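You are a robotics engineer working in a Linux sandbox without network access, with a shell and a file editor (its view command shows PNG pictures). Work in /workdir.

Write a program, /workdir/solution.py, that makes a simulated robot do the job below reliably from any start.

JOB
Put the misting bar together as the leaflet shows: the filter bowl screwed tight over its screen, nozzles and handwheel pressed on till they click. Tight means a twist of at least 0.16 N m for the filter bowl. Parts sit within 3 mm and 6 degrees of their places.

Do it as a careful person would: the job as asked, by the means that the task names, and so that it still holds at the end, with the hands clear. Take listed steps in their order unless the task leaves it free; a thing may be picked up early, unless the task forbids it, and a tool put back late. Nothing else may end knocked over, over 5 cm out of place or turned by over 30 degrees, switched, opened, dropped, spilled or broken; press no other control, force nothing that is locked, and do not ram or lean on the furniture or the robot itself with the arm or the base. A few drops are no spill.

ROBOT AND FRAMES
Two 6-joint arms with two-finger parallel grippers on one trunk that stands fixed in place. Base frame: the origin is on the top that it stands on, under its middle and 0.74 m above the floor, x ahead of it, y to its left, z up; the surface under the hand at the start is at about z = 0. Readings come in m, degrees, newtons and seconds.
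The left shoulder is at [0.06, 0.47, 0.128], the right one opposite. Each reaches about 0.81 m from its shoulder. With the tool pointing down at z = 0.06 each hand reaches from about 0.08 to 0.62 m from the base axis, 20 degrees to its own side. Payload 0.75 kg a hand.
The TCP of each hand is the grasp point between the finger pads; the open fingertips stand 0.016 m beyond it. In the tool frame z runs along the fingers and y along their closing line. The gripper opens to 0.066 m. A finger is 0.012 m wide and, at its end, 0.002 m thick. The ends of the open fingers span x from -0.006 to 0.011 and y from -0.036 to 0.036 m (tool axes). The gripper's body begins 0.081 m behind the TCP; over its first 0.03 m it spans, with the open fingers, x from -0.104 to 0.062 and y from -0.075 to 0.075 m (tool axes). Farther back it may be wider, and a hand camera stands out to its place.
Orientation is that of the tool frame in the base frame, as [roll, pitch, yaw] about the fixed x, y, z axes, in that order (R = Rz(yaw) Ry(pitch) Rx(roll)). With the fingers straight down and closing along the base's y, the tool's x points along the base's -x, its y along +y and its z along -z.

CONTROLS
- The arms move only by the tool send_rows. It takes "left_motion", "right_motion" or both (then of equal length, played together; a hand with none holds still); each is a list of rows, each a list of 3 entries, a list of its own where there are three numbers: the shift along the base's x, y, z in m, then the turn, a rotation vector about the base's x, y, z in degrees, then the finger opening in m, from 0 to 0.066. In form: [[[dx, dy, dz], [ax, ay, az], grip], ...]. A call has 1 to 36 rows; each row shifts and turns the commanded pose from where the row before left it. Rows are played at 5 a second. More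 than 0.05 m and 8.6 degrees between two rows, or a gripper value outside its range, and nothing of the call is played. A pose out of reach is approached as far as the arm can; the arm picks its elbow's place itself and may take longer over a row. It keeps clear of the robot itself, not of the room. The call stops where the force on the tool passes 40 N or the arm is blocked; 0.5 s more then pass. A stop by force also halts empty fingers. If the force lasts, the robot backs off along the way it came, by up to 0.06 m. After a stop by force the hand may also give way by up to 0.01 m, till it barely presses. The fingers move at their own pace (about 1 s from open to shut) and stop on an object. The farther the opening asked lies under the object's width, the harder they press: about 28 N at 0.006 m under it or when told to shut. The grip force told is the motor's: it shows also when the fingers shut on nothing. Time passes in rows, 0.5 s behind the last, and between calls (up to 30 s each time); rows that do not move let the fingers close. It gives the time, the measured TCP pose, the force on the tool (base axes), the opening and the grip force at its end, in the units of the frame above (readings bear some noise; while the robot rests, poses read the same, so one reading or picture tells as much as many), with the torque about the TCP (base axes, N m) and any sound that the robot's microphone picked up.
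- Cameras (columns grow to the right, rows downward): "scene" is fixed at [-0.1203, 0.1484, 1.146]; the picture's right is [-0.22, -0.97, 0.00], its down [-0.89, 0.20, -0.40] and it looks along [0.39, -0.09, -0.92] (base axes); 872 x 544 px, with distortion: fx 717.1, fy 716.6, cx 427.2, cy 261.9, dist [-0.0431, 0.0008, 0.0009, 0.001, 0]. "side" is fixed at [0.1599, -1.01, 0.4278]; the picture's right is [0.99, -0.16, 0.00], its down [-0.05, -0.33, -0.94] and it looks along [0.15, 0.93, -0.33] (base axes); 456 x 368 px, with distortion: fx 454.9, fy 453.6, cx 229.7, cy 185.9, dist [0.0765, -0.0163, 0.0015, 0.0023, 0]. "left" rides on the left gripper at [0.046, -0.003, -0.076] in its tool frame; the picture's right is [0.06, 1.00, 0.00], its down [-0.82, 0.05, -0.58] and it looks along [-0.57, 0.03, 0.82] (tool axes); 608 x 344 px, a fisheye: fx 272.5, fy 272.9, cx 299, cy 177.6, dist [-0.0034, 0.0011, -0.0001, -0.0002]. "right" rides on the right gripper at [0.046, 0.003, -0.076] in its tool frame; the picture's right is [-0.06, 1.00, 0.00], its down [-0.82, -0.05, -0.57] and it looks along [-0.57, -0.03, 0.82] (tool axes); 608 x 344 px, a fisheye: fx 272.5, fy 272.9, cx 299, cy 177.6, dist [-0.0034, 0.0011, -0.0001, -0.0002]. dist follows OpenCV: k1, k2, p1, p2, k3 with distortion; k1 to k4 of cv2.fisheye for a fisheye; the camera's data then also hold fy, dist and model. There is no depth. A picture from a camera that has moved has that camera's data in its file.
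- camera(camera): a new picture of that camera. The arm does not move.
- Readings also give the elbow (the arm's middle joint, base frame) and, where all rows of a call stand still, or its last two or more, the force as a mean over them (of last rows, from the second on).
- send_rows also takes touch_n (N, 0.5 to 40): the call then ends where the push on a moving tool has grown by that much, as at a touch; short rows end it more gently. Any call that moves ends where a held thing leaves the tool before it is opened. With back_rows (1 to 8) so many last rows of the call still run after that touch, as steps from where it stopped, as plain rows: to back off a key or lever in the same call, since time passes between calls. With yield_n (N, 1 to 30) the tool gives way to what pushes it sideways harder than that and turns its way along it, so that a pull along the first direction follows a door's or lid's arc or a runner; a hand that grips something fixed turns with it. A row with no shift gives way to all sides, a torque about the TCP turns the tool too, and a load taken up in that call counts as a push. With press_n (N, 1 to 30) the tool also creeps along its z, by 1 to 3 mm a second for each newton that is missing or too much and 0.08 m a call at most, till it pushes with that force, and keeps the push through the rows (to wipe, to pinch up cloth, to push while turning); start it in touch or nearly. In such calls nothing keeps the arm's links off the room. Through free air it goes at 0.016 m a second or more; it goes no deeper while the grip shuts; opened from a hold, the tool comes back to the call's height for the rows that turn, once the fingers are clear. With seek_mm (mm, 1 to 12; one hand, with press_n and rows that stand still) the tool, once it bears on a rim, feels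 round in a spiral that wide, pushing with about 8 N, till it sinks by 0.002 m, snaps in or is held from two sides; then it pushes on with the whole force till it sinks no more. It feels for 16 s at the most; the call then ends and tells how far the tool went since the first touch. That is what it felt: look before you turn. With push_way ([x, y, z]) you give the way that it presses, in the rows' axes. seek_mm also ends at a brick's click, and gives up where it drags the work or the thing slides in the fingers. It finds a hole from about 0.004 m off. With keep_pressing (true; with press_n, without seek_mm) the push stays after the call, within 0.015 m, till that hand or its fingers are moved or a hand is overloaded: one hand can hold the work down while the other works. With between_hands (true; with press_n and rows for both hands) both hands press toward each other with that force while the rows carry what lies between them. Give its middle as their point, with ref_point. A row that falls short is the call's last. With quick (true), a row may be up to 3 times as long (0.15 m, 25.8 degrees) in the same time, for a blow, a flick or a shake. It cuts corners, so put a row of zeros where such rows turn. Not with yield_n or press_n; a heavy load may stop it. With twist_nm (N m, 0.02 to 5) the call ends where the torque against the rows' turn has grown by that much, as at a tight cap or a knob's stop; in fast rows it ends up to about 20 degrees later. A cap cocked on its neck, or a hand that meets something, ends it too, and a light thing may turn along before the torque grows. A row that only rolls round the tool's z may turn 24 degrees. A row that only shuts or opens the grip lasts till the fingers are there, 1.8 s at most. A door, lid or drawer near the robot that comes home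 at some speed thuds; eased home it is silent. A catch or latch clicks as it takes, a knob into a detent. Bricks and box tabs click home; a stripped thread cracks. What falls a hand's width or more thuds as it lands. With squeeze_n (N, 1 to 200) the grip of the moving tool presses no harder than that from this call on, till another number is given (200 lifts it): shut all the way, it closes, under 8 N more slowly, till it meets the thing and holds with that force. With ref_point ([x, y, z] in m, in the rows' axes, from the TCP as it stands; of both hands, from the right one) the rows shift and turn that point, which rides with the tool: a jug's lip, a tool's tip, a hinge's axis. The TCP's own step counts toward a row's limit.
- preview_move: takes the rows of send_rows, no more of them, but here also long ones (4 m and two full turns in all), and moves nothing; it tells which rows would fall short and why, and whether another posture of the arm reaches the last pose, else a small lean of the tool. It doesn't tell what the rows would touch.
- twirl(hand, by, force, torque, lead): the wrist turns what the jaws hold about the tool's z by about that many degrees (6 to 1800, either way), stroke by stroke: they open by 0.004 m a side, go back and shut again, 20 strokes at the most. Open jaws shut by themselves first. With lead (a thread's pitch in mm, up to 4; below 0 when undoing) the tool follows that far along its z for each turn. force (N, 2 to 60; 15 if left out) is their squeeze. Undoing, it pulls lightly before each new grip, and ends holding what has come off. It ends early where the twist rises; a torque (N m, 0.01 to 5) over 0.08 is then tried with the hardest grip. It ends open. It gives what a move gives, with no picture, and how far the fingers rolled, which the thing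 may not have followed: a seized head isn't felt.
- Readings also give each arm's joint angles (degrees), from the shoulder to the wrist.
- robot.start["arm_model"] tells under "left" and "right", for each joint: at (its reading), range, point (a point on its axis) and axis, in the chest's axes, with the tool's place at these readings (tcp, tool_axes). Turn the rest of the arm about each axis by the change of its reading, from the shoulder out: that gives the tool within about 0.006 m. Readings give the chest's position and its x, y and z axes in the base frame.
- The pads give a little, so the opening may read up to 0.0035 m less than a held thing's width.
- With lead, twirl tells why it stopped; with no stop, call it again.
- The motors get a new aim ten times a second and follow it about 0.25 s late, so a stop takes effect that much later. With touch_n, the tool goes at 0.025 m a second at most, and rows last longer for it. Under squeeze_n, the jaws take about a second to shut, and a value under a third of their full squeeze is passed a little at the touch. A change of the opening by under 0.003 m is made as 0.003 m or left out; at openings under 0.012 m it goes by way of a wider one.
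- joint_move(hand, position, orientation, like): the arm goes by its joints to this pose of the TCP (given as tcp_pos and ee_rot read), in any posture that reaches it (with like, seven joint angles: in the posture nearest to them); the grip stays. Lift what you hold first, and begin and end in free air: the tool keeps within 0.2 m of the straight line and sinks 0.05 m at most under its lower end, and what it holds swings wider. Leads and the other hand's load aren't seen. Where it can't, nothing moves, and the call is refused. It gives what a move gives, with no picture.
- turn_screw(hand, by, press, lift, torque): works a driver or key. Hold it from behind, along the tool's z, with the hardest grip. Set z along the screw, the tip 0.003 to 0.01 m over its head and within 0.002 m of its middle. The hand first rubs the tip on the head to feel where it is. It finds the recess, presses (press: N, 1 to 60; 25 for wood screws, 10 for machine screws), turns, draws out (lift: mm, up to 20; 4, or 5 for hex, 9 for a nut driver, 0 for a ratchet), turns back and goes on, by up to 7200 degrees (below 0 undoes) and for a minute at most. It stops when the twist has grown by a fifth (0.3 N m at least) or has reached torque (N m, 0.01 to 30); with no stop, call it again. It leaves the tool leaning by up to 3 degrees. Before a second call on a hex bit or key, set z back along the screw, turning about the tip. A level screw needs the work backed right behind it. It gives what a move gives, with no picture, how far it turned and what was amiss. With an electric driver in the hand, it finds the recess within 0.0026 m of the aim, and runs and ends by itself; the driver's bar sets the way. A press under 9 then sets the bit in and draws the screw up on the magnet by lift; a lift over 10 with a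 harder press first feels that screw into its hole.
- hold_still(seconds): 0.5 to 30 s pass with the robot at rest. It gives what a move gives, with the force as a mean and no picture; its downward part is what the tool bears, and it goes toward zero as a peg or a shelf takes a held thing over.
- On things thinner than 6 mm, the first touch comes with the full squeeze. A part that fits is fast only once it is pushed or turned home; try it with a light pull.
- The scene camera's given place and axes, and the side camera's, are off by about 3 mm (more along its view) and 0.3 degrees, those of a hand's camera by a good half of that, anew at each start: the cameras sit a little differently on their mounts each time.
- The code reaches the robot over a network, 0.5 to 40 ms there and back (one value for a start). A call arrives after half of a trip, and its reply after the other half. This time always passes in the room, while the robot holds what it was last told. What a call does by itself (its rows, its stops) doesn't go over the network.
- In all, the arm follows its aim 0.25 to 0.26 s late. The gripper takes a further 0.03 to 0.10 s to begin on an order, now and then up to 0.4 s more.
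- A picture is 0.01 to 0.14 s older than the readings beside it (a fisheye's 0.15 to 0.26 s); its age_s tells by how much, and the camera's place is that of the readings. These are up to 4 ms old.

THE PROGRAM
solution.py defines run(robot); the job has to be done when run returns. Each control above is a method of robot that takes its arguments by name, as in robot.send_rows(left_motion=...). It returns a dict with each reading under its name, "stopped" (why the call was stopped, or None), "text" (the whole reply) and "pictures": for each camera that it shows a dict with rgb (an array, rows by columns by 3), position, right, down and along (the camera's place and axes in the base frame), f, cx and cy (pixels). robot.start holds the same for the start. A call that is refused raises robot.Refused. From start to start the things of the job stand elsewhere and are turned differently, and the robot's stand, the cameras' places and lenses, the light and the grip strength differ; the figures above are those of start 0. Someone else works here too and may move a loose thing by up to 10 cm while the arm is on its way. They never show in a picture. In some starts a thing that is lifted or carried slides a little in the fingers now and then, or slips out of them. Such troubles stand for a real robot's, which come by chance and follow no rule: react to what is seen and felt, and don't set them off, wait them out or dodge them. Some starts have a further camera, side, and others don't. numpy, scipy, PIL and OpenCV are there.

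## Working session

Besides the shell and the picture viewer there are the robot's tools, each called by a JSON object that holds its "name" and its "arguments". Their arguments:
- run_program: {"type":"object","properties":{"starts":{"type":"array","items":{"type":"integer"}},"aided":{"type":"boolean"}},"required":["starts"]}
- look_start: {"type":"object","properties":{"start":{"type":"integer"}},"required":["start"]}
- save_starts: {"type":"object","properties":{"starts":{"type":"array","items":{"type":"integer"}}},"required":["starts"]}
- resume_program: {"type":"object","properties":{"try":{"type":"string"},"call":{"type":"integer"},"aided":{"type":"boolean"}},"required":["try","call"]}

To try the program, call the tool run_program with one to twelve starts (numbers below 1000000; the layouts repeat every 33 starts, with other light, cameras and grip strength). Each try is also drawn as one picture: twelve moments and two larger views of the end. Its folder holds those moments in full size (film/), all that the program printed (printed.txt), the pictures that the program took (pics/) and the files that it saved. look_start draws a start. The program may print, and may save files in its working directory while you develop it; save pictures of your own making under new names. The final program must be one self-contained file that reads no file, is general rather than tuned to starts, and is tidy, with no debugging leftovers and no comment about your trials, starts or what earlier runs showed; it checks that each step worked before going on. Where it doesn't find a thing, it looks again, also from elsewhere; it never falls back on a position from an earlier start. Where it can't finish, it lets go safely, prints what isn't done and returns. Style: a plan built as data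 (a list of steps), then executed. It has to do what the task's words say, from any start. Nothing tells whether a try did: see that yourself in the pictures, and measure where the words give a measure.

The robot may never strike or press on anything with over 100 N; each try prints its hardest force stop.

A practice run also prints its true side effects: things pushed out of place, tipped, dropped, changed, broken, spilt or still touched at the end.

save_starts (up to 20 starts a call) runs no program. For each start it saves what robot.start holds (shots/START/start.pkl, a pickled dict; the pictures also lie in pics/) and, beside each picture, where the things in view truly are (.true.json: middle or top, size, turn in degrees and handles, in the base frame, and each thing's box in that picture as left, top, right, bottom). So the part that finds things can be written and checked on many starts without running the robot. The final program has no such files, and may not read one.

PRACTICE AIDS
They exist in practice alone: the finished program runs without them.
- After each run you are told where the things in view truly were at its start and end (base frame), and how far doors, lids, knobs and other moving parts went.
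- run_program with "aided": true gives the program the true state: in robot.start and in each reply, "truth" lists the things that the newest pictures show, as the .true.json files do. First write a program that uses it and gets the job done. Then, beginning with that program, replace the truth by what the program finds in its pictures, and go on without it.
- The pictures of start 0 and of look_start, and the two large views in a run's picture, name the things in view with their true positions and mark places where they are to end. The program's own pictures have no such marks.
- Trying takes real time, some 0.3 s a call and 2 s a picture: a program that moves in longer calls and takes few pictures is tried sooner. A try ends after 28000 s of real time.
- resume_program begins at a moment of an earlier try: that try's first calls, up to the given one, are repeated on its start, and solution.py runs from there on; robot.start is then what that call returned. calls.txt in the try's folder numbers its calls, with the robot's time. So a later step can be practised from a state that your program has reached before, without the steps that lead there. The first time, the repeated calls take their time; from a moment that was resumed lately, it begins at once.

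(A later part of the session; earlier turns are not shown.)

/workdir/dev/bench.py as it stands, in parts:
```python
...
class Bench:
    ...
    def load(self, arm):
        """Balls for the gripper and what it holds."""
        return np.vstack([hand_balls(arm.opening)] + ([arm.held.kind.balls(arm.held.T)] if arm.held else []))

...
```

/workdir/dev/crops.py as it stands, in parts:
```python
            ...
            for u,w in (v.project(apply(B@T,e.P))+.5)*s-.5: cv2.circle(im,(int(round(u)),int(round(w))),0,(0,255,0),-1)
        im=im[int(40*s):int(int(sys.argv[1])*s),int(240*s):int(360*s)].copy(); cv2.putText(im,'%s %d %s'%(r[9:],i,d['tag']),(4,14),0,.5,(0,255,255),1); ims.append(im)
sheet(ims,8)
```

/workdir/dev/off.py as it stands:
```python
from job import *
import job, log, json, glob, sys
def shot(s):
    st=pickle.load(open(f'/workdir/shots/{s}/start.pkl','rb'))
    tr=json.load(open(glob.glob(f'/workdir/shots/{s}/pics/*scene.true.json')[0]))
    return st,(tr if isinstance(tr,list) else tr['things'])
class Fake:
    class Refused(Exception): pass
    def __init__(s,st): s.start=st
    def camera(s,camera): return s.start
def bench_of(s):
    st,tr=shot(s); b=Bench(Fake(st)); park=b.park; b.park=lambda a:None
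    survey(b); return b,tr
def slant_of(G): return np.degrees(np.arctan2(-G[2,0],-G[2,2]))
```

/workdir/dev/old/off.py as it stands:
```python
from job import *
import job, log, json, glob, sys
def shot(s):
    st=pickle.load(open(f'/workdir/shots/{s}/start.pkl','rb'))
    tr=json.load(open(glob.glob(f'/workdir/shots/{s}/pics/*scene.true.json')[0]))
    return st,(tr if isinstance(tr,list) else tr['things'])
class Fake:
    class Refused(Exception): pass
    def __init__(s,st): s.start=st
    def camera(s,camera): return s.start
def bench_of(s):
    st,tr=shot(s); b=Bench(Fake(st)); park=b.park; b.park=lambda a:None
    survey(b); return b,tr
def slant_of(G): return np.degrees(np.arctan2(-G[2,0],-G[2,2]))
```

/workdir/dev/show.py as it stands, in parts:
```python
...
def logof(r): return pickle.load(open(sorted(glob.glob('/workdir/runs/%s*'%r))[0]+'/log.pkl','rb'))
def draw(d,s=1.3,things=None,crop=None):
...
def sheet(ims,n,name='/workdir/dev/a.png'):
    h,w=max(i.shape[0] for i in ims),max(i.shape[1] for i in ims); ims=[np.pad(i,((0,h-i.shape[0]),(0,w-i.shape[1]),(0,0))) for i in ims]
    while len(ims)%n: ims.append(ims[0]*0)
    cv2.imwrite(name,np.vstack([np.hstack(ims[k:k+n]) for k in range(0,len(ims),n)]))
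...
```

{"name": "run_program", "arguments": {"starts": [34,40,45,43,44,46,48,49,50,51,54,56]}}

```text
start 34: the program ran to its end; ended at 844 s after 441 calls; force stops 0; side effects: none; picture: runs/024_start34/film.png
truly, at the start (base frame, m): misting pipe middle [0.279, -0.005, 0.04], turned -92.0 degrees; black riser middle [0.385, -0.237, 0.053], turned -90.0 degrees; black riser middle [0.385, -0.289, 0.053], turned -90.0 degrees; black riser middle [0.385, -0.341, 0.053], turned -90.0 degrees; black riser middle [0.385, -0.393, 0.053], turned -90.0 degrees; filter screen middle [0.36, 0.265, 0.037], turned -84.0 degrees; orange mist nozzle middle [0.453, -0.25, 0.013], turned -18.0 degrees; orange mist nozzle middle [0.243, -0.268, 0.018], turned -122.0 degrees; orange mist nozzle middle [0.404, -0.146, 0.01], turned 111.0 degrees; orange mist nozzle middle [0.213, -0.417, 0.01], turned -156.0 degrees; filter bowl middle [0.35, 0.36, 0.04], turned -174.0 degrees; red handwheel middle [0.238, 0.279, 0.022], turned -161.0 degrees; seed cloth middle [0.277, -0.5, 0.024], its own corners [[0.178, -0.481, 0.014], [0.252, -0.509, 0.001], [0.369, -0.518, 0.001], [0.269, -0.46, 0.038]], 14% lying open; parts board middle [0.34, -0.315, 0.012], turned -90.0 degrees; parts board middle [0.314, 0.326, 0.004], turned -84.0 degrees
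truly, at the end (base frame, m): misting pipe middle [0.279, -0.005, 0.04], turned -92.0 degrees; black riser middle [0.277, -0.101, 0.092], turned -92.0 degrees; black riser middle [0.275, -0.149, 0.092], turned -31.0 degrees; black riser middle [0.278, -0.053, 0.092], turned -51.0 degrees; black riser middle [0.279, -0.004, 0.092], turned -111.0 degrees; filter screen middle [0.281, 0.057, 0.087], turned -117.0 degrees; orange mist nozzle middle [0.277, -0.053, 0.142], turned 111.0 degrees; orange mist nozzle middle [0.275, -0.149, 0.142], turned -29.0 degrees; orange mist nozzle middle [0.279, -0.003, 0.142], turned -22.0 degrees; orange mist nozzle middle [0.277, -0.101, 0.142], turned -38.0 degrees; filter bowl middle [0.281, 0.057, 0.088], turned 141.0 degrees; red handwheel middle [0.283, 0.119, 0.08], turned -172.0 degrees; seed cloth middle [0.277, -0.5, 0.024], its own corners [[0.178, -0.481, 0.014], [0.252, -0.509, 0.001], [0.369, -0.518, 0.001], [0.269, -0.46, 0.038]], 14% lying open; parts board middle [0.314, 0.326, 0.004], turned -84.0 degrees; parts board middle [0.337, -0.316, 0.012], turned -90.0 degrees
The misting bar is put together.

start 40: the program ran to its end; ended at 996 s after 508 calls; force stops 0; side effects: none; picture: runs/024_start40/film.png
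truly, at the start (base frame, m): misting pipe middle [0.257, 0.016, 0.04], turned -89.0 degrees; black riser middle [0.385, -0.237, 0.053], turned -90.0 degrees; black riser middle [0.385, -0.289, 0.053], turned -90.0 degrees; black riser middle [0.385, -0.341, 0.053], turned -90.0 degrees; black riser middle [0.385, -0.393, 0.053], turned -90.0 degrees; filter screen middle [0.372, 0.274, 0.037], turned -92.0 degrees; orange mist nozzle middle [0.509, -0.424, 0.01], turned -130.0 degrees; orange mist nozzle middle [0.355, -0.074, 0.01], turned 74.0 degrees; orange mist nozzle middle [0.537, -0.256, 0.01], turned 32.0 degrees; orange mist nozzle middle [0.133, -0.259, 0.01], turned -55.0 degrees; filter bowl middle [0.376, 0.369, 0.04], turned 178.0 degrees; red handwheel middle [0.35, 0.115, 0.014], turned -77.0 degrees; seed cloth middle [0.277, -0.5, 0.024], its own corners [[0.178, -0.481, 0.014], [0.252, -0.509, 0.001], [0.369, -0.518, 0.001], [0.269, -0.46, 0.038]], 14% lying open; parts board middle [0.34, -0.315, 0.012], turned -90.0 degrees; parts board middle [0.335, 0.34, 0.004], turned -92.0 degrees
truly, at the end (base frame, m): misting pipe middle [0.257, 0.016, 0.04], turned -89.0 degrees; black riser middle [0.259, -0.128, 0.092], turned -38.0 degrees; black riser middle [0.258, -0.08, 0.092], turned -90.0 degrees; black riser middle [0.258, -0.032, 0.092], turned -89.0 degrees; black riser middle [0.257, 0.016, 0.092], turned -86.0 degrees; filter screen middle [0.257, 0.078, 0.085], turned -131.0 degrees; orange mist nozzle middle [0.258, -0.079, 0.142], turned -30.0 degrees; orange mist nozzle middle [0.259, -0.128, 0.142], turned 168.0 degrees; orange mist nozzle middle [0.257, 0.016, 0.142], turned -106.0 degrees; orange mist nozzle middle [0.258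, -0.032, 0.142], turned -14.0 degrees; filter bowl middle [0.257, 0.078, 0.088], turned 127.0 degrees; red handwheel middle [0.256, 0.14, 0.08], turned -116.0 degrees; seed cloth middle [0.277, -0.5, 0.024], its own corners [[0.178, -0.481, 0.014], [0.252, -0.509, 0.001], [0.369, -0.518, 0.001], [0.269, -0.46, 0.038]], 14% lying open; parts board middle [0.335, 0.34, 0.004], turned -92.0 degrees; parts board middle [0.338, -0.316, 0.012], turned -90.0 degrees
The misting bar is put together.

start 45: the program ran to its end; ended at 938 s after 476 calls; force stops 0; side effects: none; picture: runs/024_start45/film.png
truly, at the start (base frame, m): misting pipe middle [0.231, 0.002, 0.04], turned -93.0 degrees; black riser middle [0.402, -0.246, 0.053], turned -91.0 degrees; black riser middle [0.401, -0.298, 0.053], turned -91.0 degrees; black riser middle [0.4, -0.35, 0.053], turned -91.0 degrees; black riser middle [0.399, -0.402, 0.053], turned -91.0 degrees; filter screen middle [0.38, 0.265, 0.037], turned -90.0 degrees; orange mist nozzle middle [0.37, -0.164, 0.01], turned 107.0 degrees; orange mist nozzle middle [0.223, -0.26, 0.01], turned 97.0 degrees; orange mist nozzle middle [0.294, -0.303, 0.018], turned 44.0 degrees; orange mist nozzle middle [0.438, -0.305, 0.018], turned 17.0 degrees; filter bowl middle [0.38, 0.36, 0.04], turned 180.0 degrees; red handwheel middle [0.529, 0.252, 0.014], turned 95.0 degrees; leaflet middle [0.53, 0.005, 0.133], turned -90.0 degrees; parts board middle [0.356, -0.323, 0.012], turned -91.0 degrees; seed cloth middle [0.276, -0.501, 0.024], its own corners [[0.177, -0.481, 0.014], [0.251, -0.509, 0.001], [0.369, -0.518, 0.001], [0.269, -0.46, 0.038]], 14% lying open; parts board middle [0.34, 0.33, 0.004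], turned -90.0 degrees
truly, at the end (base frame, m): misting pipe middle [0.231, 0.002, 0.04], turned -93.0 degrees; black riser middle [0.226, -0.094, 0.092], turned -64.0 degrees; black riser middle [0.229, -0.046, 0.092], turned -112.0 degrees; black riser middle [0.224, -0.142, 0.092], turned -23.0 degrees; black riser middle [0.231, 0.003, 0.092], turned -130.0 degrees; filter screen middle [0.234, 0.064, 0.085], turned -122.0 degrees; orange mist nozzle middle [0.229, -0.046, 0.142], turned -23.0 degrees; orange mist nozzle middle [0.231, 0.004, 0.142], turned -24.0 degrees; orange mist nozzle middle [0.223, -0.142, 0.142], turned -161.0 degrees; orange mist nozzle middle [0.227, -0.093, 0.142], turned -148.0 degrees; filter bowl middle [0.234, 0.064, 0.088], turned 123.0 degrees; red handwheel middle [0.238, 0.126, 0.08], turned 1.0 degrees; seed cloth middle [0.276, -0.501, 0.024], its own corners [[0.177, -0.481, 0.014], [0.251, -0.509, 0.001], [0.369, -0.518, 0.001], [0.269, -0.46, 0.038]], 14% lying open; parts board middle [0.355, -0.324, 0.012], turned -91.0 degrees; parts board middle [0.34, 0.33, 0.004], turned -90.0 degrees
The misting bar is put together.

start 43: the program ran to its end; ended at 670 s after 274 calls; force stops 0; side effects: none; picture: runs/024_start43/film.png
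truly, at the start (base frame, m): misting pipe middle [0.293, 0.015, 0.04], turned -86.0 degrees; black riser middle [0.435, -0.237, 0.053], turned -90.0 degrees; black riser middle [0.435, -0.289, 0.053], turned -90.0 degrees; black riser middle [0.435, -0.341, 0.053], turned -90.0 degrees; black riser middle [0.435, -0.393, 0.053], turned -90.0 degrees; filter screen middle [0.43, 0.265, 0.037], turned -90.0 degrees; orange mist nozzle middle [0.416, 0.044, 0.01], turned -111.0 degrees; orange mist nozzle middle [0.4, -0.07, 0.01], turned 71.0 degrees; orange mist nozzle middle [0.399, -0.018, 0.01], turned -176.0 degrees; orange mist nozzle middle [0.435, -0.128, 0.01], turned -111.0 degrees; filter bowl middle [0.43, 0.36, 0.04], turned 180.0 degrees; red handwheel middle [0.538, 0.304, 0.014], turned -121.0 degrees; leaflet middle [0.58, 0.005, 0.133], turned -90.0 degrees; parts board middle [0.39, -0.315, 0.012], turned -90.0 degrees; parts board middle [0.39, 0.33, 0.004], turned -90.0 degrees; seed cloth middle [0.326, -0.501, 0.024], its own corners [[0.227, -0.481, 0.014], [0.301, -0.509, 0.001], [0.419, -0.518, 0.001], [0.319, -0.46, 0.038]], 14% lying open
truly, at the end (base frame, m): misting pipe middle [0.293, 0.015, 0.04], turned -86.0 degrees; black riser middle [0.296, -0.033, 0.093], turned -35.0 degrees; black riser middle [0.293, 0.015, 0.092], turned -38.0 degrees; black riser middle [0.435, -0.341, 0.053], turned -90.0 degrees; black riser middle [0.435, -0.393, 0.053], turned -90.0 degrees; filter screen middle [0.29, 0.077, 0.085], turned -113.0 degrees; orange mist nozzle middle [0.416, 0.044, 0.01], turned -111.0 degrees; orange mist nozzle middle [0.4, -0.07, 0.01], turned 71.0 degrees; orange mist nozzle middle [0.399, -0.018, 0.01],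 turned -176.0 degrees; orange mist nozzle middle [0.435, -0.128, 0.01], turned -111.0 degrees; filter bowl middle [0.289, 0.077, 0.088], turned 131.0 degrees; red handwheel middle [0.285, 0.139, 0.08], turned -157.0 degrees; seed cloth middle [0.326, -0.501, 0.024], its own corners [[0.227, -0.481, 0.014], [0.301, -0.509, 0.001], [0.419, -0.518, 0.001], [0.319, -0.46, 0.038]], 14% lying open; parts board middle [0.39, 0.33, 0.004], turned -90.0 degrees; parts board middle [0.39, -0.315, 0.012], turned -90.0 degrees
Stopped: the riser is not where it was. Not done: push riser 3 into its socket; push riser 4 into its socket; press nozzle 1 on; press nozzle 2 on; press nozzle 3 on; press nozzle 4 on; check the finished bar; draw the hands back.

start 44: the program ran to its end; ended at 1027 s after 514 calls; force stops 0; side effects: none; picture: runs/024_start44/film.png
truly, at the start (base frame, m): misting pipe middle [0.279, 0.009, 0.04], turned -94.0 degrees; black riser middle [0.385, -0.237, 0.053], turned -90.0 degrees; black riser middle [0.385, -0.289, 0.053], turned -90.0 degrees; black riser middle [0.385, -0.341, 0.053], turned -90.0 degrees; black riser middle [0.385, -0.393, 0.053], turned -90.0 degrees; filter screen middle [0.38, 0.265, 0.037], turned -90.0 degrees; orange mist nozzle middle [0.372, -0.121, 0.01], turned -160.0 degrees; orange mist nozzle middle [0.569, -0.364, 0.01], turned -110.0 degrees; orange mist nozzle middle [0.218, -0.348, 0.015], turned 174.0 degrees; orange mist nozzle middle [0.35, -0.368, 0.018], turned -41.0 degrees; filter bowl middle [0.38, 0.36, 0.04], turned -180.0 degrees; red handwheel middle [0.19, 0.305, 0.014], turned 142.0 degrees; parts board middle [0.34, 0.33, 0.004], turned -90.0 degrees; parts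 board middle [0.34, -0.315, 0.012], turned -90.0 degrees; seed cloth middle [0.277, -0.5, 0.024], its own corners [[0.178, -0.481, 0.014], [0.252, -0.509, 0.001], [0.369, -0.518, 0.001], [0.269, -0.46, 0.038]], 14% lying open
truly, at the end (base frame, m): misting pipe middle [0.279, 0.008, 0.04], turned -94.0 degrees; black riser middle [0.268, -0.135, 0.092], turned -43.0 degrees; black riser middle [0.272, -0.087, 0.092], turned -95.0 degrees; black riser middle [0.275, -0.039, 0.092], turned -95.0 degrees; black riser middle [0.279, 0.009, 0.092], turned -115.0 degrees; filter screen middle [0.284, 0.07, 0.085], turned -120.0 degrees; orange mist nozzle middle [0.272, -0.087, 0.142], turned -163.0 degrees; orange mist nozzle middle [0.279, 0.01, 0.142], turned -30.0 degrees; orange mist nozzle middle [0.275, -0.039, 0.142], turned -160.0 degrees; orange mist nozzle middle [0.268, -0.135, 0.142], turned -36.0 degrees; filter bowl middle [0.284, 0.071, 0.088], turned -53.0 degrees; red handwheel middle [0.288, 0.133, 0.08], turned 137.0 degrees; seed cloth middle [0.277, -0.5, 0.024], its own corners [[0.178, -0.481, 0.014], [0.252, -0.509, 0.001], [0.369, -0.518, 0.001], [0.269, -0.46, 0.038]], 14% lying open; parts board middle [0.34, 0.33, 0.004], turned -90.0 degrees; parts board middle [0.339, -0.316, 0.012], turned -90.0 degrees
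The misting bar is put together.

start 46: the program ran to its end; ended at 911 s after 466 calls; force stops 0; side effects: none; picture: runs/024_start46/film.png
truly, at the start (base frame, m): misting pipe middle [0.268, 0.021, 0.04], turned -92.0 degrees; black riser middle [0.385, -0.237, 0.053], turned -90.0 degrees; black riser middle [0.385, -0.289, 0.053], turned -90.0 degrees; black riser middle [0.385, -0.341, 0.053], turned -90.0 degrees; black riser middle [0.385, -0.393, 0.053], turned -90.0 degrees; filter screen middle [0.369, 0.274, 0.037], turned -93.0 degrees; orange mist nozzle middle [0.207, -0.214, 0.01], turned -68.0 degrees; orange mist nozzle middle [0.269, -0.446, 0.01], turned -72.0 degrees; orange mist nozzle middle [0.184, -0.267, 0.01], turned 101.0 degrees; orange mist nozzle middle [0.362, -0.161, 0.01], turned 32.0 degrees; filter bowl middle [0.374, 0.369, 0.04], turned 177.0 degrees; red handwheel middle [0.268, 0.275, 0.022], turned -122.0 degrees; parts board middle [0.34, -0.315, 0.012], turned -90.0 degrees; parts board middle [0.332, 0.341, 0.004], turned -93.0 degrees; seed cloth middle [0.276, -0.501, 0.024], its own corners [[0.177, -0.481, 0.014], [0.251, -0.509, 0.001], [0.369, -0.518, 0.001], [0.269, -0.46, 0.038]], 14% lying open; leaflet middle [0.53, 0.005, 0.133], turned -90.0 degrees
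truly, at the end (base frame, m): misting pipe middle [0.268, 0.021, 0.04], turned -92.0 degrees; black riser middle [0.263, -0.122, 0.092], turned -40.0 degrees; black riser middle [0.264, -0.074, 0.092], turned -92.0 degrees; black riser middle [0.266, -0.027, 0.092], turned -93.0 degrees; black riser middle [0.268, 0.021, 0.092], turned -112.0 degrees; filter screen middle [0.27, 0.084, 0.087], turned -135.0 degrees; orange mist nozzle middle [0.268, 0.021, 0.142], turned -12.0 degrees; orange mist nozzle middle [0.263, -0.122, 0.142], turned -88.0 degrees; orange mist nozzle middle [0.263, -0.073, 0.142], turned -121.0 degrees; orange mist nozzle middle [0.266, -0.027, 0.142], turned -22.0 degrees; filter bowl middle [0.27, 0.083, 0.088], turned 126.0 degrees; red handwheel middle [0.273, 0.145, 0.08], turned -125.0 degrees; seed cloth middle [0.274, -0.5, 0.019], its own corners [[0.176, -0.483, 0.014], [0.251, -0.51, 0.001], [0.369, -0.52, 0.001], [0.252, -0.456, 0.004]], 15% lying open; parts board middle [0.332, 0.341, 0.004], turned -93.0 degrees; parts board middle [0.34, -0.317, 0.012], turned -91.0 degrees
The misting bar is put together.

start 48: the program ran to its end; ended at 841 s after 443 calls; force stops 1, the hardest at 42 N; side effects: none; picture: runs/024_start48/film.png
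truly, at the start (base frame, m): misting pipe middle [0.24, -0.004, 0.04], turned -88.0 degrees; black riser middle [0.385, -0.237, 0.053], turned -90.0 degrees; black riser middle [0.385, -0.289, 0.053], turned -90.0 degrees; black riser middle [0.385, -0.341, 0.053], turned -90.0 degrees; black riser middle [0.385, -0.393, 0.053], turned -90.0 degrees; filter screen middle [0.377, 0.268, 0.037], turned -89.0 degrees; orange mist nozzle middle [0.195, -0.281, 0.01], turned -160.0 degrees; orange mist nozzle middle [0.371, -0.146, 0.01], turned 94.0 degrees; orange mist nozzle middle [0.451, -0.346, 0.012], turned -46.0 degrees; orange mist nozzle middle [0.261, -0.318, 0.018], turned -55.0 degrees; filter bowl middle [0.375, 0.363, 0.04], turned -179.0 degrees; red handwheel middle [0.163, 0.312, 0.014], turned 71.0 degrees; seed cloth middle [0.276, -0.501, 0.024], its own corners [[0.177, -0.481, 0.014], [0.251, -0.509, 0.001], [0.369, -0.518, 0.001], [0.269, -0.46, 0.038]], 14% lying open; leaflet middle [0.53, 0.005, 0.133], turned -90.0 degrees; parts board middle [0.34, -0.315, 0.012], turned -90.0 degrees; parts board middle [0.336, 0.333, 0.004], turned -89.0 degrees
truly, at the end (base frame, m): misting pipe middle [0.24, -0.004, 0.04], turned -89.0 degrees; black riser middle [0.244, -0.147, 0.092], turned -37.0 degrees; black riser middle [0.243, -0.1, 0.092], turned -89.0 degrees; black riser middle [0.24, -0.004, 0.092], turned -108.0 degrees; black riser middle [0.242, -0.051, 0.092], turned -9.0 degrees; filter screen middle [0.239, 0.059, 0.085], turned -127.0 degrees; orange mist nozzle middle [0.242, -0.05, 0.143], turned -19.0 degrees; orange mist nozzle middle [0.243, -0.1, 0.142], turned -21.0 degrees; orange mist nozzle middle [0.24, -0.004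, 0.142], turned -97.0 degrees; orange mist nozzle middle [0.244, -0.147, 0.142], turned -27.0 degrees; filter bowl middle [0.239, 0.059, 0.088], turned 120.0 degrees; red handwheel middle [0.237, 0.121, 0.08], turned 73.0 degrees; seed cloth middle [0.276, -0.501, 0.024], its own corners [[0.177, -0.481, 0.014], [0.251, -0.509, 0.001], [0.369, -0.518, 0.001], [0.269, -0.46, 0.038]], 14% lying open; parts board middle [0.336, 0.333, 0.004], turned -89.0 degrees; parts board middle [0.338, -0.316, 0.012], turned -90.0 degrees
The misting bar is put together.

start 49: the program ran to its end; ended at 905 s after 472 calls; force stops 0; side effects: none; picture: runs/024_start49/film.png
truly, at the start (base frame, m): misting pipe middle [0.259, 0.016, 0.04], turned -92.0 degrees; black riser middle [0.38, -0.24, 0.053], turned -89.0 degrees; black riser middle [0.38, -0.292, 0.053], turned -89.0 degrees; black riser middle [0.381, -0.344, 0.053], turned -89.0 degrees; black riser middle [0.382, -0.396, 0.053], turned -89.0 degrees; filter screen middle [0.369, 0.273, 0.037], turned -93.0 degrees; orange mist nozzle middle [0.249, -0.235, 0.018], turned -169.0 degrees; orange mist nozzle middle [0.361, -0.091, 0.01], turned 156.0 degrees; orange mist nozzle middle [0.305, -0.182, 0.01], turned 94.0 degrees; orange mist nozzle middle [0.417, -0.422, 0.018], turned -148.0 degrees; filter bowl middle [0.374, 0.368, 0.04], turned 177.0 degrees; red handwheel middle [0.382, 0.044, 0.014], turned 58.0 degrees; seed cloth middle [0.276, -0.501, 0.024], its own corners [[0.177, -0.481, 0.014], [0.251, -0.509, 0.001], [0.369, -0.518, 0.001], [0.269, -0.46, 0.038]], 14% lying open; parts board middle [0.333, 0.34, 0.004], turned -93.0 degrees; parts board middle [0.336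, -0.318, 0.012], turned -89.0 degrees
truly, at the end (base frame, m): misting pipe middle [0.259, 0.016, 0.04], turned -92.0 degrees; black riser middle [0.254, -0.128, 0.092], turned -40.0 degrees; black riser middle [0.256, -0.08, 0.092], turned -92.0 degrees; black riser middle [0.259, 0.015, 0.092], turned -112.0 degrees; black riser middle [0.258, -0.032, 0.092], turned -12.0 degrees; filter screen middle [0.261, 0.078, 0.085], turned -125.0 degrees; orange mist nozzle middle [0.254, -0.128, 0.142], turned -21.0 degrees; orange mist nozzle middle [0.256, -0.08, 0.142], turned -172.0 degrees; orange mist nozzle middle [0.257, -0.032, 0.142], turned 172.0 degrees; orange mist nozzle middle [0.259, 0.015, 0.142], turned 51.0 degrees; filter bowl middle [0.261, 0.078, 0.088], turned 118.0 degrees; red handwheel middle [0.263, 0.14, 0.08], turned 45.0 degrees; seed cloth middle [0.276, -0.501, 0.024], its own corners [[0.177, -0.481, 0.014], [0.251, -0.509, 0.001], [0.369, -0.518, 0.001], [0.269, -0.46, 0.038]], 14% lying open; parts board middle [0.333, 0.34, 0.004], turned -93.0 degrees; parts board middle [0.334, -0.319, 0.012], turned -89.0 degrees
The misting bar is put together.

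start 50: the program ran to its end; ended at 841 s after 440 calls; force stops 0; side effects: none; picture: runs/024_start50/film.png
truly, at the start (base frame, m): misting pipe middle [0.244, 0.018, 0.04], turned -92.0 degrees; black riser middle [0.385, -0.237, 0.053], turned -90.0 degrees; black riser middle [0.385, -0.289, 0.053], turned -90.0 degrees; black riser middle [0.385, -0.341, 0.053], turned -90.0 degrees; black riser middle [0.385, -0.393, 0.053], turned -90.0 degrees; filter screen middle [0.38, 0.265, 0.037], turned -90.0 degrees; orange mist nozzle middle [0.484, -0.385, 0.01], turned 117.0 degrees; orange mist nozzle middle [0.346, -0.132, 0.01], turned 104.0 degrees; orange mist nozzle middle [0.153, -0.279, 0.01], turned 49.0 degrees; orange mist nozzle middle [0.322, -0.242, 0.018], turned 100.0 degrees; filter bowl middle [0.38, 0.36, 0.04], turned 180.0 degrees; red handwheel middle [0.375, 0.121, 0.014], turned -152.0 degrees; parts board middle [0.34, 0.33, 0.004], turned -90.0 degrees; seed cloth middle [0.276, -0.501, 0.024], its own corners [[0.177, -0.481, 0.014], [0.251, -0.509, 0.001], [0.369, -0.518, 0.001], [0.269, -0.46, 0.038]], 14% lying open; parts board middle [0.34, -0.315, 0.012], turned -90.0 degrees
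truly, at the end (base frame, m): misting pipe middle [0.244, 0.018, 0.04], turned -92.0 degrees; black riser middle [0.244, 0.018, 0.092], turned -112.0 degrees; black riser middle [0.24, -0.078, 0.092], turned -32.0 degrees; black riser middle [0.242, -0.03, 0.092], turned -92.0 degrees; black riser middle [0.238, -0.126, 0.092], turned -13.0 degrees; filter screen middle [0.246, 0.08, 0.086], turned -123.0 degrees; orange mist nozzle middle [0.24, -0.078, 0.142], turned -23.0 degrees; orange mist nozzle middle [0.244, 0.017, 0.142], turned 34.0 degrees; orange mist nozzle middle [0.238, -0.126, 0.142], turned -22.0 degrees; orange mist nozzle middle [0.243, -0.03, 0.143], turned -34.0 degrees; filter bowl middle [0.246, 0.08, 0.088], turned 143.0 degrees; red handwheel middle [0.249, 0.142, 0.08], turned -164.0 degrees; seed cloth middle [0.276, -0.501, 0.024], its own corners [[0.177, -0.481, 0.014], [0.251, -0.509, 0.001], [0.369, -0.518, 0.001], [0.269, -0.46, 0.038]], 14% lying open; parts board middle [0.34, 0.33, 0.004], turned -90.0 degrees; parts board middle [0.338, -0.315, 0.012], turned -90.0 degrees
The misting bar is put together.

start 51: the program ran to its end; ended at 865 s after 443 calls; force stops 0; side effects: none; picture: runs/024_start51/film.png
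truly, at the start (base frame, m): misting pipe middle [0.302, -0.032, 0.04], turned -88.0 degrees; black riser middle [0.435, -0.287, 0.053], turned -90.0 degrees; black riser middle [0.435, -0.339, 0.053], turned -90.0 degrees; black riser middle [0.435, -0.391, 0.053], turned -90.0 degrees; black riser middle [0.435, -0.443, 0.053], turned -90.0 degrees; filter screen middle [0.43, 0.215, 0.037], turned -90.0 degrees; orange mist nozzle middle [0.4, -0.077, 0.01], turned -105.0 degrees; orange mist nozzle middle [0.425, -0.217, 0.01], turned 92.0 degrees; orange mist nozzle middle [0.39, -0.285, 0.018], turned 12.0 degrees; orange mist nozzle middle [0.284, -0.275, 0.012], turned 124.0 degrees; filter bowl middle [0.43, 0.31, 0.04], turned 180.0 degrees; red handwheel middle [0.207, 0.217, 0.014], turned -156.0 degrees; leaflet middle [0.58, -0.045, 0.133], turned -90.0 degrees; parts board middle [0.39, 0.28, 0.004], turned -90.0 degrees; parts board middle [0.39, -0.365, 0.012], turned -90.0 degrees; seed cloth middle [0.326, -0.551, 0.024], its own corners [[0.227, -0.531, 0.014], [0.301, -0.559, 0.001], [0.419, -0.568, 0.001], [0.319, -0.51, 0.038]], 14% lying open
truly, at the end (base frame, m): misting pipe middle [0.302, -0.032, 0.04], turned -88.0 degrees; black riser middle [0.306, -0.176, 0.092], turned -38.0 degrees; black riser middle [0.303, -0.08, 0.092], turned -66.0 degrees; black riser middle [0.305, -0.128, 0.092], turned -9.0 degrees; black riser middle [0.302, -0.032, 0.092], turned 62.0 degrees; filter screen middle [0.301, 0.03, 0.086], turned -127.0 degrees; orange mist nozzle middle [0.303, -0.08, 0.142], turned -164.0 degrees; orange mist nozzle middle [0.305, -0.128, 0.142], turned -25.0 degrees; orange mist nozzle middle [0.303, -0.032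, 0.142], turned 177.0 degrees; orange mist nozzle middle [0.306, -0.176, 0.142], turned -116.0 degrees; filter bowl middle [0.3, 0.03, 0.088], turned 141.0 degrees; red handwheel middle [0.299, 0.092, 0.08], turned -135.0 degrees; seed cloth middle [0.326, -0.551, 0.024], its own corners [[0.227, -0.531, 0.014], [0.301, -0.559, 0.001], [0.419, -0.568, 0.001], [0.319, -0.51, 0.038]], 14% lying open; parts board middle [0.388, -0.367, 0.012], turned -90.0 degrees; parts board middle [0.39, 0.28, 0.004], turned -90.0 degrees
The misting bar is put together.

start 54: the program ran to its end; ended at 867 s after 439 calls; force stops 0; side effects: none; picture: runs/024_start54/film.png
truly, at the start (base frame, m): misting pipe middle [0.258, 0.016, 0.04], turned -87.0 degrees; black riser middle [0.385, -0.237, 0.053], turned -90.0 degrees; black riser middle [0.385, -0.289, 0.053], turned -90.0 degrees; black riser middle [0.385, -0.341, 0.053], turned -90.0 degrees; black riser middle [0.385, -0.393, 0.053], turned -90.0 degrees; filter screen middle [0.38, 0.265, 0.037], turned -90.0 degrees; orange mist nozzle middle [0.259, -0.22, 0.018], turned -85.0 degrees; orange mist nozzle middle [0.47, -0.271, 0.01], turned 157.0 degrees; orange mist nozzle middle [0.197, -0.278, 0.01], turned -38.0 degrees; orange mist nozzle middle [0.328, -0.369, 0.018], turned -114.0 degrees; filter bowl middle [0.38, 0.36, 0.04], turned -180.0 degrees; red handwheel middle [0.26, 0.34, 0.022], turned 20.0 degrees; seed cloth middle [0.277, -0.5, 0.024], its own corners [[0.178, -0.481, 0.014], [0.252, -0.509, 0.001], [0.369, -0.518, 0.001], [0.269, -0.46, 0.038]], 14% lying open; parts board middle [0.34, -0.315, 0.012], turned -90.0 degrees; parts board middle [0.34, 0.33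, 0.004], turned -90.0 degrees
truly, at the end (base frame, m): misting pipe middle [0.258, 0.016, 0.04], turned -87.0 degrees; black riser middle [0.265, -0.128, 0.092], turned -98.0 degrees; black riser middle [0.263, -0.08, 0.092], turned -87.0 degrees; black riser middle [0.26, -0.032, 0.092], turned -87.0 degrees; black riser middle [0.257, 0.017, 0.092], turned -87.0 degrees; filter screen middle [0.255, 0.078, 0.086], turned -127.0 degrees; orange mist nozzle middle [0.261, -0.032, 0.142], turned -30.0 degrees; orange mist nozzle middle [0.263, -0.08, 0.142], turned -67.0 degrees; orange mist nozzle middle [0.257, 0.018, 0.142], turned 154.0 degrees; orange mist nozzle middle [0.265, -0.128, 0.142], turned 172.0 degrees; filter bowl middle [0.255, 0.078, 0.088], turned 133.0 degrees; red handwheel middle [0.252, 0.14, 0.08], turned -6.0 degrees; seed cloth middle [0.277, -0.5, 0.024], its own corners [[0.178, -0.481, 0.014], [0.252, -0.509, 0.001], [0.369, -0.518, 0.001], [0.269, -0.46, 0.038]], 14% lying open; parts board middle [0.34, 0.33, 0.004], turned -90.0 degrees; parts board middle [0.339, -0.315, 0.012], turned -90.0 degrees
The misting bar is put together.

start 56: the program ran to its end; ended at 995 s after 520 calls; force stops 0; side effects: none; picture: runs/024_start56/film.png
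truly, at the start (base frame, m): misting pipe middle [0.255, 0.004, 0.04], turned -90.0 degrees; black riser middle [0.385, -0.237, 0.053], turned -90.0 degrees; black riser middle [0.385, -0.289, 0.053], turned -90.0 degrees; black riser middle [0.385, -0.341, 0.053], turned -90.0 degrees; black riser middle [0.385, -0.393, 0.053], turned -90.0 degrees; filter screen middle [0.38, 0.265, 0.037], turned -90.0 degrees; orange mist nozzle middle [0.376, 0.087, 0.01], turned 4.0 degrees; orange mist nozzle middle [0.133, -0.269, 0.01], turned -10.0 degrees; orange mist nozzle middle [0.245, -0.426, 0.018], turned 43.0 degrees; orange mist nozzle middle [0.381, -0.112, 0.01], turned -102.0 degrees; filter bowl middle [0.38, 0.36, 0.04], turned 180.0 degrees; red handwheel middle [0.317, 0.232, 0.022], turned -163.0 degrees; leaflet middle [0.53, 0.005, 0.133], turned -90.0 degrees; parts board middle [0.34, -0.315, 0.012], turned -90.0 degrees; seed cloth middle [0.276, -0.501, 0.024], its own corners [[0.177, -0.481, 0.014], [0.251, -0.509, 0.001], [0.369, -0.518, 0.001], [0.269, -0.46, 0.038]], 14% lying open; parts board middle [0.34, 0.33, 0.004], turned -90.0 degrees
truly, at the end (base frame, m): misting pipe middle [0.255, 0.004, 0.04], turned -90.0 degrees; black riser middle [0.255, -0.09, 0.092], turned -91.0 degrees; black riser middle [0.255, -0.139, 0.092], turned -30.0 degrees; black riser middle [0.255, -0.043, 0.092], turned -90.0 degrees; black riser middle [0.254, 0.005, 0.092], turned -110.0 degrees; filter screen middle [0.255, 0.066, 0.086], turned -119.0 degrees; orange mist nozzle middle [0.255, -0.14, 0.142], turned -64.0 degrees; orange mist nozzle middle [0.255, -0.042, 0.142], turned -19.0 degrees; orange mist nozzle middle [0.256, -0.089,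 0.142], turned 141.0 degrees; orange mist nozzle middle [0.254, 0.006, 0.142], turned -20.0 degrees; filter bowl middle [0.255, 0.067, 0.088], turned 140.0 degrees; red handwheel middle [0.255, 0.129, 0.08], turned 128.0 degrees; seed cloth middle [0.272, -0.49, 0.018], its own corners [[0.179, -0.473, 0.019], [0.251, -0.509, 0.001], [0.361, -0.515, 0.001], [0.24, -0.428, 0.004]], 15% lying open; parts board middle [0.34, 0.33, 0.004], turned -90.0 degrees; parts board middle [0.337, -0.317, 0.012], turned -90.0 degrees
The misting bar is put together.
```

```bash
cd /workdir/dev && cat > tri.sh <<'E'
#!/bin/bash
for d in ../runs/$1_*; do echo "== $d snaps $(grep -c 'heard: snap' $d/out.txt) $(grep -h 'heard' $d/out.txt | grep -v 'heard: snap$' | cut -c1-40 | tr -s ' ' | tr '\n' ';')"; grep -h "TROUBLE\|SLID\|LOST\|short\|draw out\|lift 3\|Traceback" $d/out.txt | cut -c1-130; done
E
chmod +x tri.sh; ./tri.sh 024; awk '/STEP push riser 3 into its socket 0/,/STEP push riser 3 into its socket 3/' ../runs/024_start43/out.txt | grep -v "nozzle \[" | cut -c1-130
```

```text
== ../runs/024_start34 snaps 5 
== ../runs/024_start40 snaps 5  836 heard: thud, thud;
 684 TROUBLE the fingers did not get round the nozzle as they should
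 836 TROUBLE stopped in row 10 (right hand): the held thing left the tool; the commanded pose is now the measured one
 927 TROUBLE stopped in row 8 (right hand): the held thing left the tool; the commanded pose is now the measured one
== ../runs/024_start43 snaps 1 
 183     held 884 0.27 0.8 [0.29 0.37 3.16] SLID #24
 505 TROUBLE the riser is not where it was
 530 TROUBLE the riser is not where it was
 554 TROUBLE the riser is not where it was
 579 TROUBLE the riser is not where it was
 606 TROUBLE the riser is not where it was
 625 TROUBLE the riser is not where it was
 644 TROUBLE the riser is not where it was
 664 TROUBLE the riser is not where it was
== ../runs/024_start44 snaps 5 
 210 TROUBLE the filter bowl is not where it was
 245     held 499 0.37 0.58 [-7.15  3.47 10.2 ] SLID #37
 258     lift 3 miss [ 0.33 -1.33  0.33] F [-0.16  0.41 -1.18] open 40.8 17.8
 283 TROUBLE the filter bowl does not go onto its seat
 326 TROUBLE the filter bowl is not where it was
 360 TROUBLE the filter bowl is not where it was
== ../runs/024_start45 snaps 5 
 748 TROUBLE the nozzle is not where it was
 767 TROUBLE the nozzle is not where it was
 862 TROUBLE the nozzle is not where it was
== ../runs/024_start46 snaps 5 
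 785 TROUBLE the nozzle is not where it was
 800 TROUBLE the nozzle is not where it was
 862     held 380 0.2 0.67 [-0.65  5.38 -1.5 ] SLID #103
== ../runs/024_start48 snaps 5 
== ../runs/024_start49 snaps 5 
== ../runs/024_start50 snaps 5 
== ../runs/024_start51 snaps 5 
  93 TROUBLE stopped in row 22 (left hand): the arm was blocked (upper arm on something outside); the commanded pose is now the me
== ../runs/024_start54 snaps 5 
 410     held 228 0.53 0.73 [-1.22 -0.39 -0.1 ] SLID #48
 725 TROUBLE the nozzle is not where it was
 801 TROUBLE the nozzle is not where it was
== ../runs/024_start56 snaps 5 
 749     held 85 0.2 0.48 [-15.42   8.31   3.24] SLID #90
 805 TROUBLE nozzle 3 does not go onto its seat
 486 STEP push riser 3 into its socket 0 (real 579 s)
 492     pipe scene 0.78 451 [ 0.05 -0.02  0.15  0.1   0.36  0.36] #59
 492   stock scene #60
 492       riser [ 296.3 -173.8   11.1] tilt 98 head 7 sc 0.60
 505   stock right #61
 505 TROUBLE the riser is not where it was
 505 STEP push riser 3 into its socket 1 (real 608 s)
 516     pipe scene 0.78 451 [ 0.03 -0.01  0.03  0.04  0.22  0.22] #62
 516   stock scene #63
 516       riser [ 294.9 -174.4   11.3] tilt 105 head 11 sc 0.58
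 530   stock right #64
 530 TROUBLE the riser is not where it was
 530 STEP push riser 3 into its socket 2 (real 635 s)
 539     pipe scene 0.78 451 [ 0.02 -0.01  0.01  0.03  0.14  0.16] #65
 539   stock scene #66
 539       riser [ 297.6 -173.9   11.1] tilt 81 head -172 sc 0.59
 554   stock right #67
 554 TROUBLE the riser is not where it was
 554 STEP push riser 3 into its socket 3 (real 666 s)
```

```bash
cd /workdir/dev && export OMP_NUM_THREADS=1 OPENBLAS_NUM_THREADS=1; grep "riser \[\|stock" ../runs/024_start43/out.txt | head -24 | cut -c1-100; cat > t_v.py <<'E'
from show import *
ims=[]
for r,ii in (('024_start43',(60,61)),('024_start51',(1,))):
    L=logof(r)
    for i in ii:
        im=draw(L[i],.89 if L[i]['name']=='scene' else 1.28); cv2.putText(im,'%s %d %s'%(r,i,L[i]['tag']),(4,18),0,.6,(0,255,255),2); ims.append(im)
ims.append(cv2.resize(cv2.imread(sorted(glob.glob('../runs/024_start51/film/*.png'))[1]),(776,484)))
sheet(ims,2)
E
python3 t_v.py; grep -B12 -A6 "blocked" ../runs/024_start51/out.txt | cut -c1-140
```

```text
  14   stock scene #1
  14       riser [ 299.9 -173.5   13.2] tilt 76 head -169 sc 0.59
  87   stock scene #13
  87       riser [ 296.6 -173.8   10.8] tilt 81 head -172 sc 0.58
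 102   stock left #14
 158   stock left #21
 212   stock left #32
 379   stock right #45
 379   grasp riser [ 429.3 -288.4   53.7] tilt 0 head 58 sc 0.82 right 0.28 slant -0 29.6
 391     pre riser [ 431.  -288.3   53.9] tilt 0 head 91 sc 0.82 0.57 [1.69 0.14 0.15] #46
 439   stock right #52
 439       riser [ 431.7 -235.6   52.8] tilt 0 head -36 sc 0.78
 439   grasp riser [ 431.7 -235.6   52.8] tilt 0 head -36 sc 0.78 right 0.27 slant -0 29.6
 448     pre riser [ 431.3 -235.9   52.8] tilt 0 head -62 sc 0.78 0.68 [-0.42 -0.3  -0.01] #53
 492   stock scene #60
 492       riser [ 296.3 -173.8   11.1] tilt 98 head 7 sc 0.60
 505   stock right #61
 516   stock scene #63
 516       riser [ 294.9 -174.4   11.3] tilt 105 head 11 sc 0.58
 530   stock right #64
 539   stock scene #66
 539       riser [ 297.6 -173.9   11.1] tilt 81 head -172 sc 0.59
 554   stock right #67
 566   stock scene #69
  81       dwheel [208.2 215.6  13.5] tilt 0 head 74 sc 0.90
  81       screen [432.  214.4  37. ] tilt 0 head 89 sc 0.80
  81       r bowl [431.6 308.9  39.5] tilt 0 head -169 sc 0.83
  81       riser [ 438.8 -444.6   53. ] tilt 0 head -102 sc 0.87
  81       riser [ 438.4 -340.3   53. ] tilt 0 head -119 sc 0.85
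  81       riser [ 438.7 -392.4   53. ] tilt 0 head -131 sc 0.83
  81       riser [ 438.2 -288.4   53. ] tilt 0 head 166 sc 0.75
  81       nozzle [402.7 -78.    9.9] tilt 90 head -105 sc 0.87
  81       nozzle [ 428.9 -218.4    9.9] tilt 90 head 93 sc 0.76
  81       nozzle [ 286.1 -275.9   15.6] tilt 81 head 23 sc 0.76
  81       nozzle [ 394.2 -286.3   17.9] tilt 90 head -78 sc 0.69
  81 STEP press the handwheel on 0 (real 145 s)
  93 TROUBLE stopped in row 22 (left hand): the arm was blocked (upper arm on something outside); the commanded pose is now the measured one
  93 STEP press the handwheel on 1 (real 152 s)
  99     pipe scene 0.82 347 [-0.02 -0.03 -0.02  0.04 -0.04 -0.03] #14
  99   stock scene #15
  99       dwheel [208.2 215.6  13.5] tilt 0 head 60 sc 0.90
  99       screen [432.  214.4  37. ] tilt 0 head 85 sc 0.80
  99       r bowl [431.7 308.9  39.5] tilt 0 head -170 sc 0.83
```

View /workdir/dev/a.png

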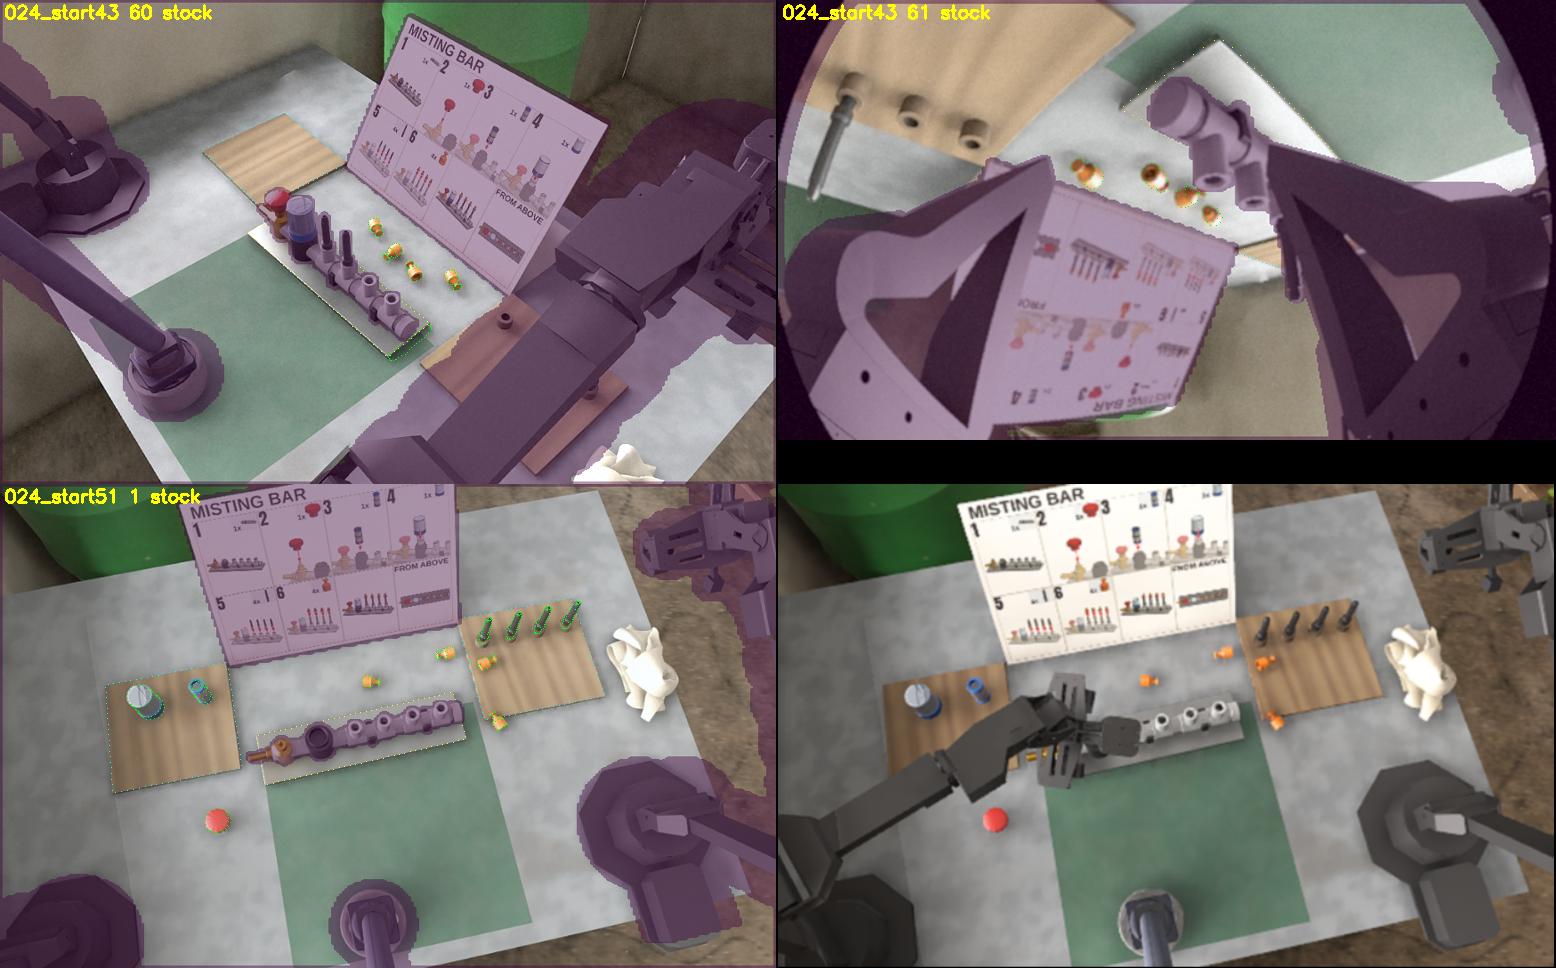

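```bash
cd /workdir/dev && export OMP_NUM_THREADS=1 OPENBLAS_NUM_THREADS=1; cat > t_lay.py <<'E'
from off import *
from show import sheet
W={**pickle.load(open('w0.pkl','rb')),**pickle.load(open('w1.pkl','rb'))}
for s in range(33):
    st,tr=shot(s); c=[t for t in tr if 'cloth' in t['name']]; l=[t for t in tr if 'leaflet' in t['name']]; w=[t for t in tr if 'wheel' in t['name']]
    L=W[s]['leaflet'] if s in W else None
    print(s,'leaf',l[0]['centre'][:2] if l else None, None if L is None else (L[:2,3].round(3).tolist(),round(np.degrees(np.arctan2(L[1,0],L[0,0])))),'cloth',c[0]['centre'][:2] if c else None,'wheel',w[0]['centre'][:2] if w else None, np.round(st['left_tcp_pos'],2))
E
python3 t_lay.py | cut -c1-150
```

```text
0 leaf None ([0.586, -0.006], 0) cloth [0.326, -0.501] wheel [0.331, 0.402] [0.4  0.47 0.25]
1 leaf None ([0.556, 0.008], 1) cloth [0.277, -0.5] wheel [0.238, 0.279] [0.39 0.47 0.2 ]
2 leaf None ([0.547, 0.017], -2) cloth [0.277, -0.5] wheel [0.285, 0.251] [0.4  0.47 0.27]
3 leaf None ([0.534, 0.006], 0) cloth [0.276, -0.501] wheel [0.19, 0.234] [0.39 0.47 0.2 ]
4 leaf None ([0.535, 0.009], 0) cloth [0.276, -0.501] wheel [0.389, 0.43] [0.39 0.47 0.2 ]
5 leaf [0.53, 0.005] ([0.537, 0.007], 0) cloth [0.276, -0.501] wheel [0.496, 0.295] [0.29 0.01 0.22]
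6 leaf None None cloth [0.276, -0.501] wheel [0.143, 0.257] [0.39 0.47 0.2 ]
7 leaf None ([0.534, 0.004], 0) cloth [0.277, -0.5] wheel [0.35, 0.115] [0.4  0.47 0.24]
8 leaf [0.58, 0.005] None cloth [0.326, -0.501] wheel [0.418, 0.044] [0.35 0.04 0.22]
9 leaf None ([0.562, -0.002], 0) cloth [0.276, -0.501] wheel [0.308, 0.43] [0.39 0.47 0.2 ]
10 leaf [0.58, 0.005] ([0.58, 0.007], 0) cloth [0.326, -0.501] wheel [0.538, 0.304] [0.35 0.05 0.22]
11 leaf None ([0.537, 0.005], 0) cloth [0.276, -0.501] wheel [0.19, 0.305] [0.4  0.47 0.26]
12 leaf None ([0.534, 0.009], -1) cloth [0.276, -0.501] wheel [0.529, 0.252] [0.39 0.47 0.2 ]
13 leaf [0.53, 0.005] ([0.532, 0.008], 0) cloth [0.276, -0.501] wheel [0.268, 0.275] [0.29 0.02 0.22]
14 leaf None ([0.549, -0.008], 2) cloth [0.276, -0.501] wheel [0.286, 0.365] [0.39 0.47 0.2 ]
15 leaf None ([0.535, 0.001], 0) cloth [0.276, -0.501] wheel [0.163, 0.312] [0.39 0.47 0.2 ]
16 leaf None None cloth [0.277, -0.5] wheel [0.382, 0.045] [0.4  0.47 0.28]
17 leaf None ([0.535, 0.007], 0) cloth [0.277, -0.5] wheel [0.375, 0.121] [0.39 0.47 0.2 ]
18 leaf None ([0.581, -0.049], 0) cloth [0.327, -0.55] wheel [0.206, 0.217] [0.39 0.47 0.2 ]
19 leaf None ([0.608, 0.003], -2) cloth [0.326, -0.501] wheel [0.371, 0.495] [0.39 0.47 0.24]
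20 leaf None ([0.527, 0.005], 0) cloth [0.276, -0.5] wheel [0.571, 0.325] [0.39 0.47 0.2 ]
21 leaf None ([0.56, 0.001], 1) cloth [0.276, -0.501] wheel [0.26, 0.34] [0.39 0.47 0.2 ]
22 leaf None ([0.541, 0.008], 0) cloth [0.277, -0.5] wheel [0.551, 0.369] [0.4  0.47 0.25]
23 leaf [0.53, 0.005] None cloth [0.276, -0.501] wheel [0.317, 0.232] [0.34 0.07 0.22]
24 leaf [0.548, 0.015] ([0.55, 0.02], 2) cloth [0.276, -0.501] wheel [0.405, 0.425] [0.35 0.05 0.22]
25 leaf None ([0.537, 0.002], 0) cloth [0.277, -0.5] wheel [0.159, 0.341] [0.39 0.47 0.2 ]
26 leaf None ([0.557, 0.014], 1) cloth [0.277, -0.5] wheel [0.52, 0.293] [0.39 0.47 0.2 ]
27 leaf None ([0.579, -0.046], 1) cloth [0.326, -0.551] wheel [0.203, 0.177] [0.39 0.47 0.2 ]
28 leaf [0.553, -0.018] ([0.555, -0.008], 1) cloth [0.276, -0.501] wheel [0.21, 0.369] [0.29 0.01 0.22]
29 leaf [0.53, 0.005] ([0.53, 0.002], 0) cloth [0.276, -0.501] wheel [0.385, 0.085] [ 0.29 -0.    0.23]
30 leaf None ([0.58, -0.04], 0) cloth [0.327, -0.55] wheel [0.366, 0.183] [0.4  0.47 0.28]
31 leaf [0.548, -0.001] ([0.55, -0.002], 2) cloth [0.276, -0.501] wheel [0.379, 0.141] [0.4  0.47 0.29]
32 leaf None ([0.53, 0.004], 0) cloth [0.276, -0.501] wheel [0.344, 0.175] [0.4  0.47 0.29]
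```

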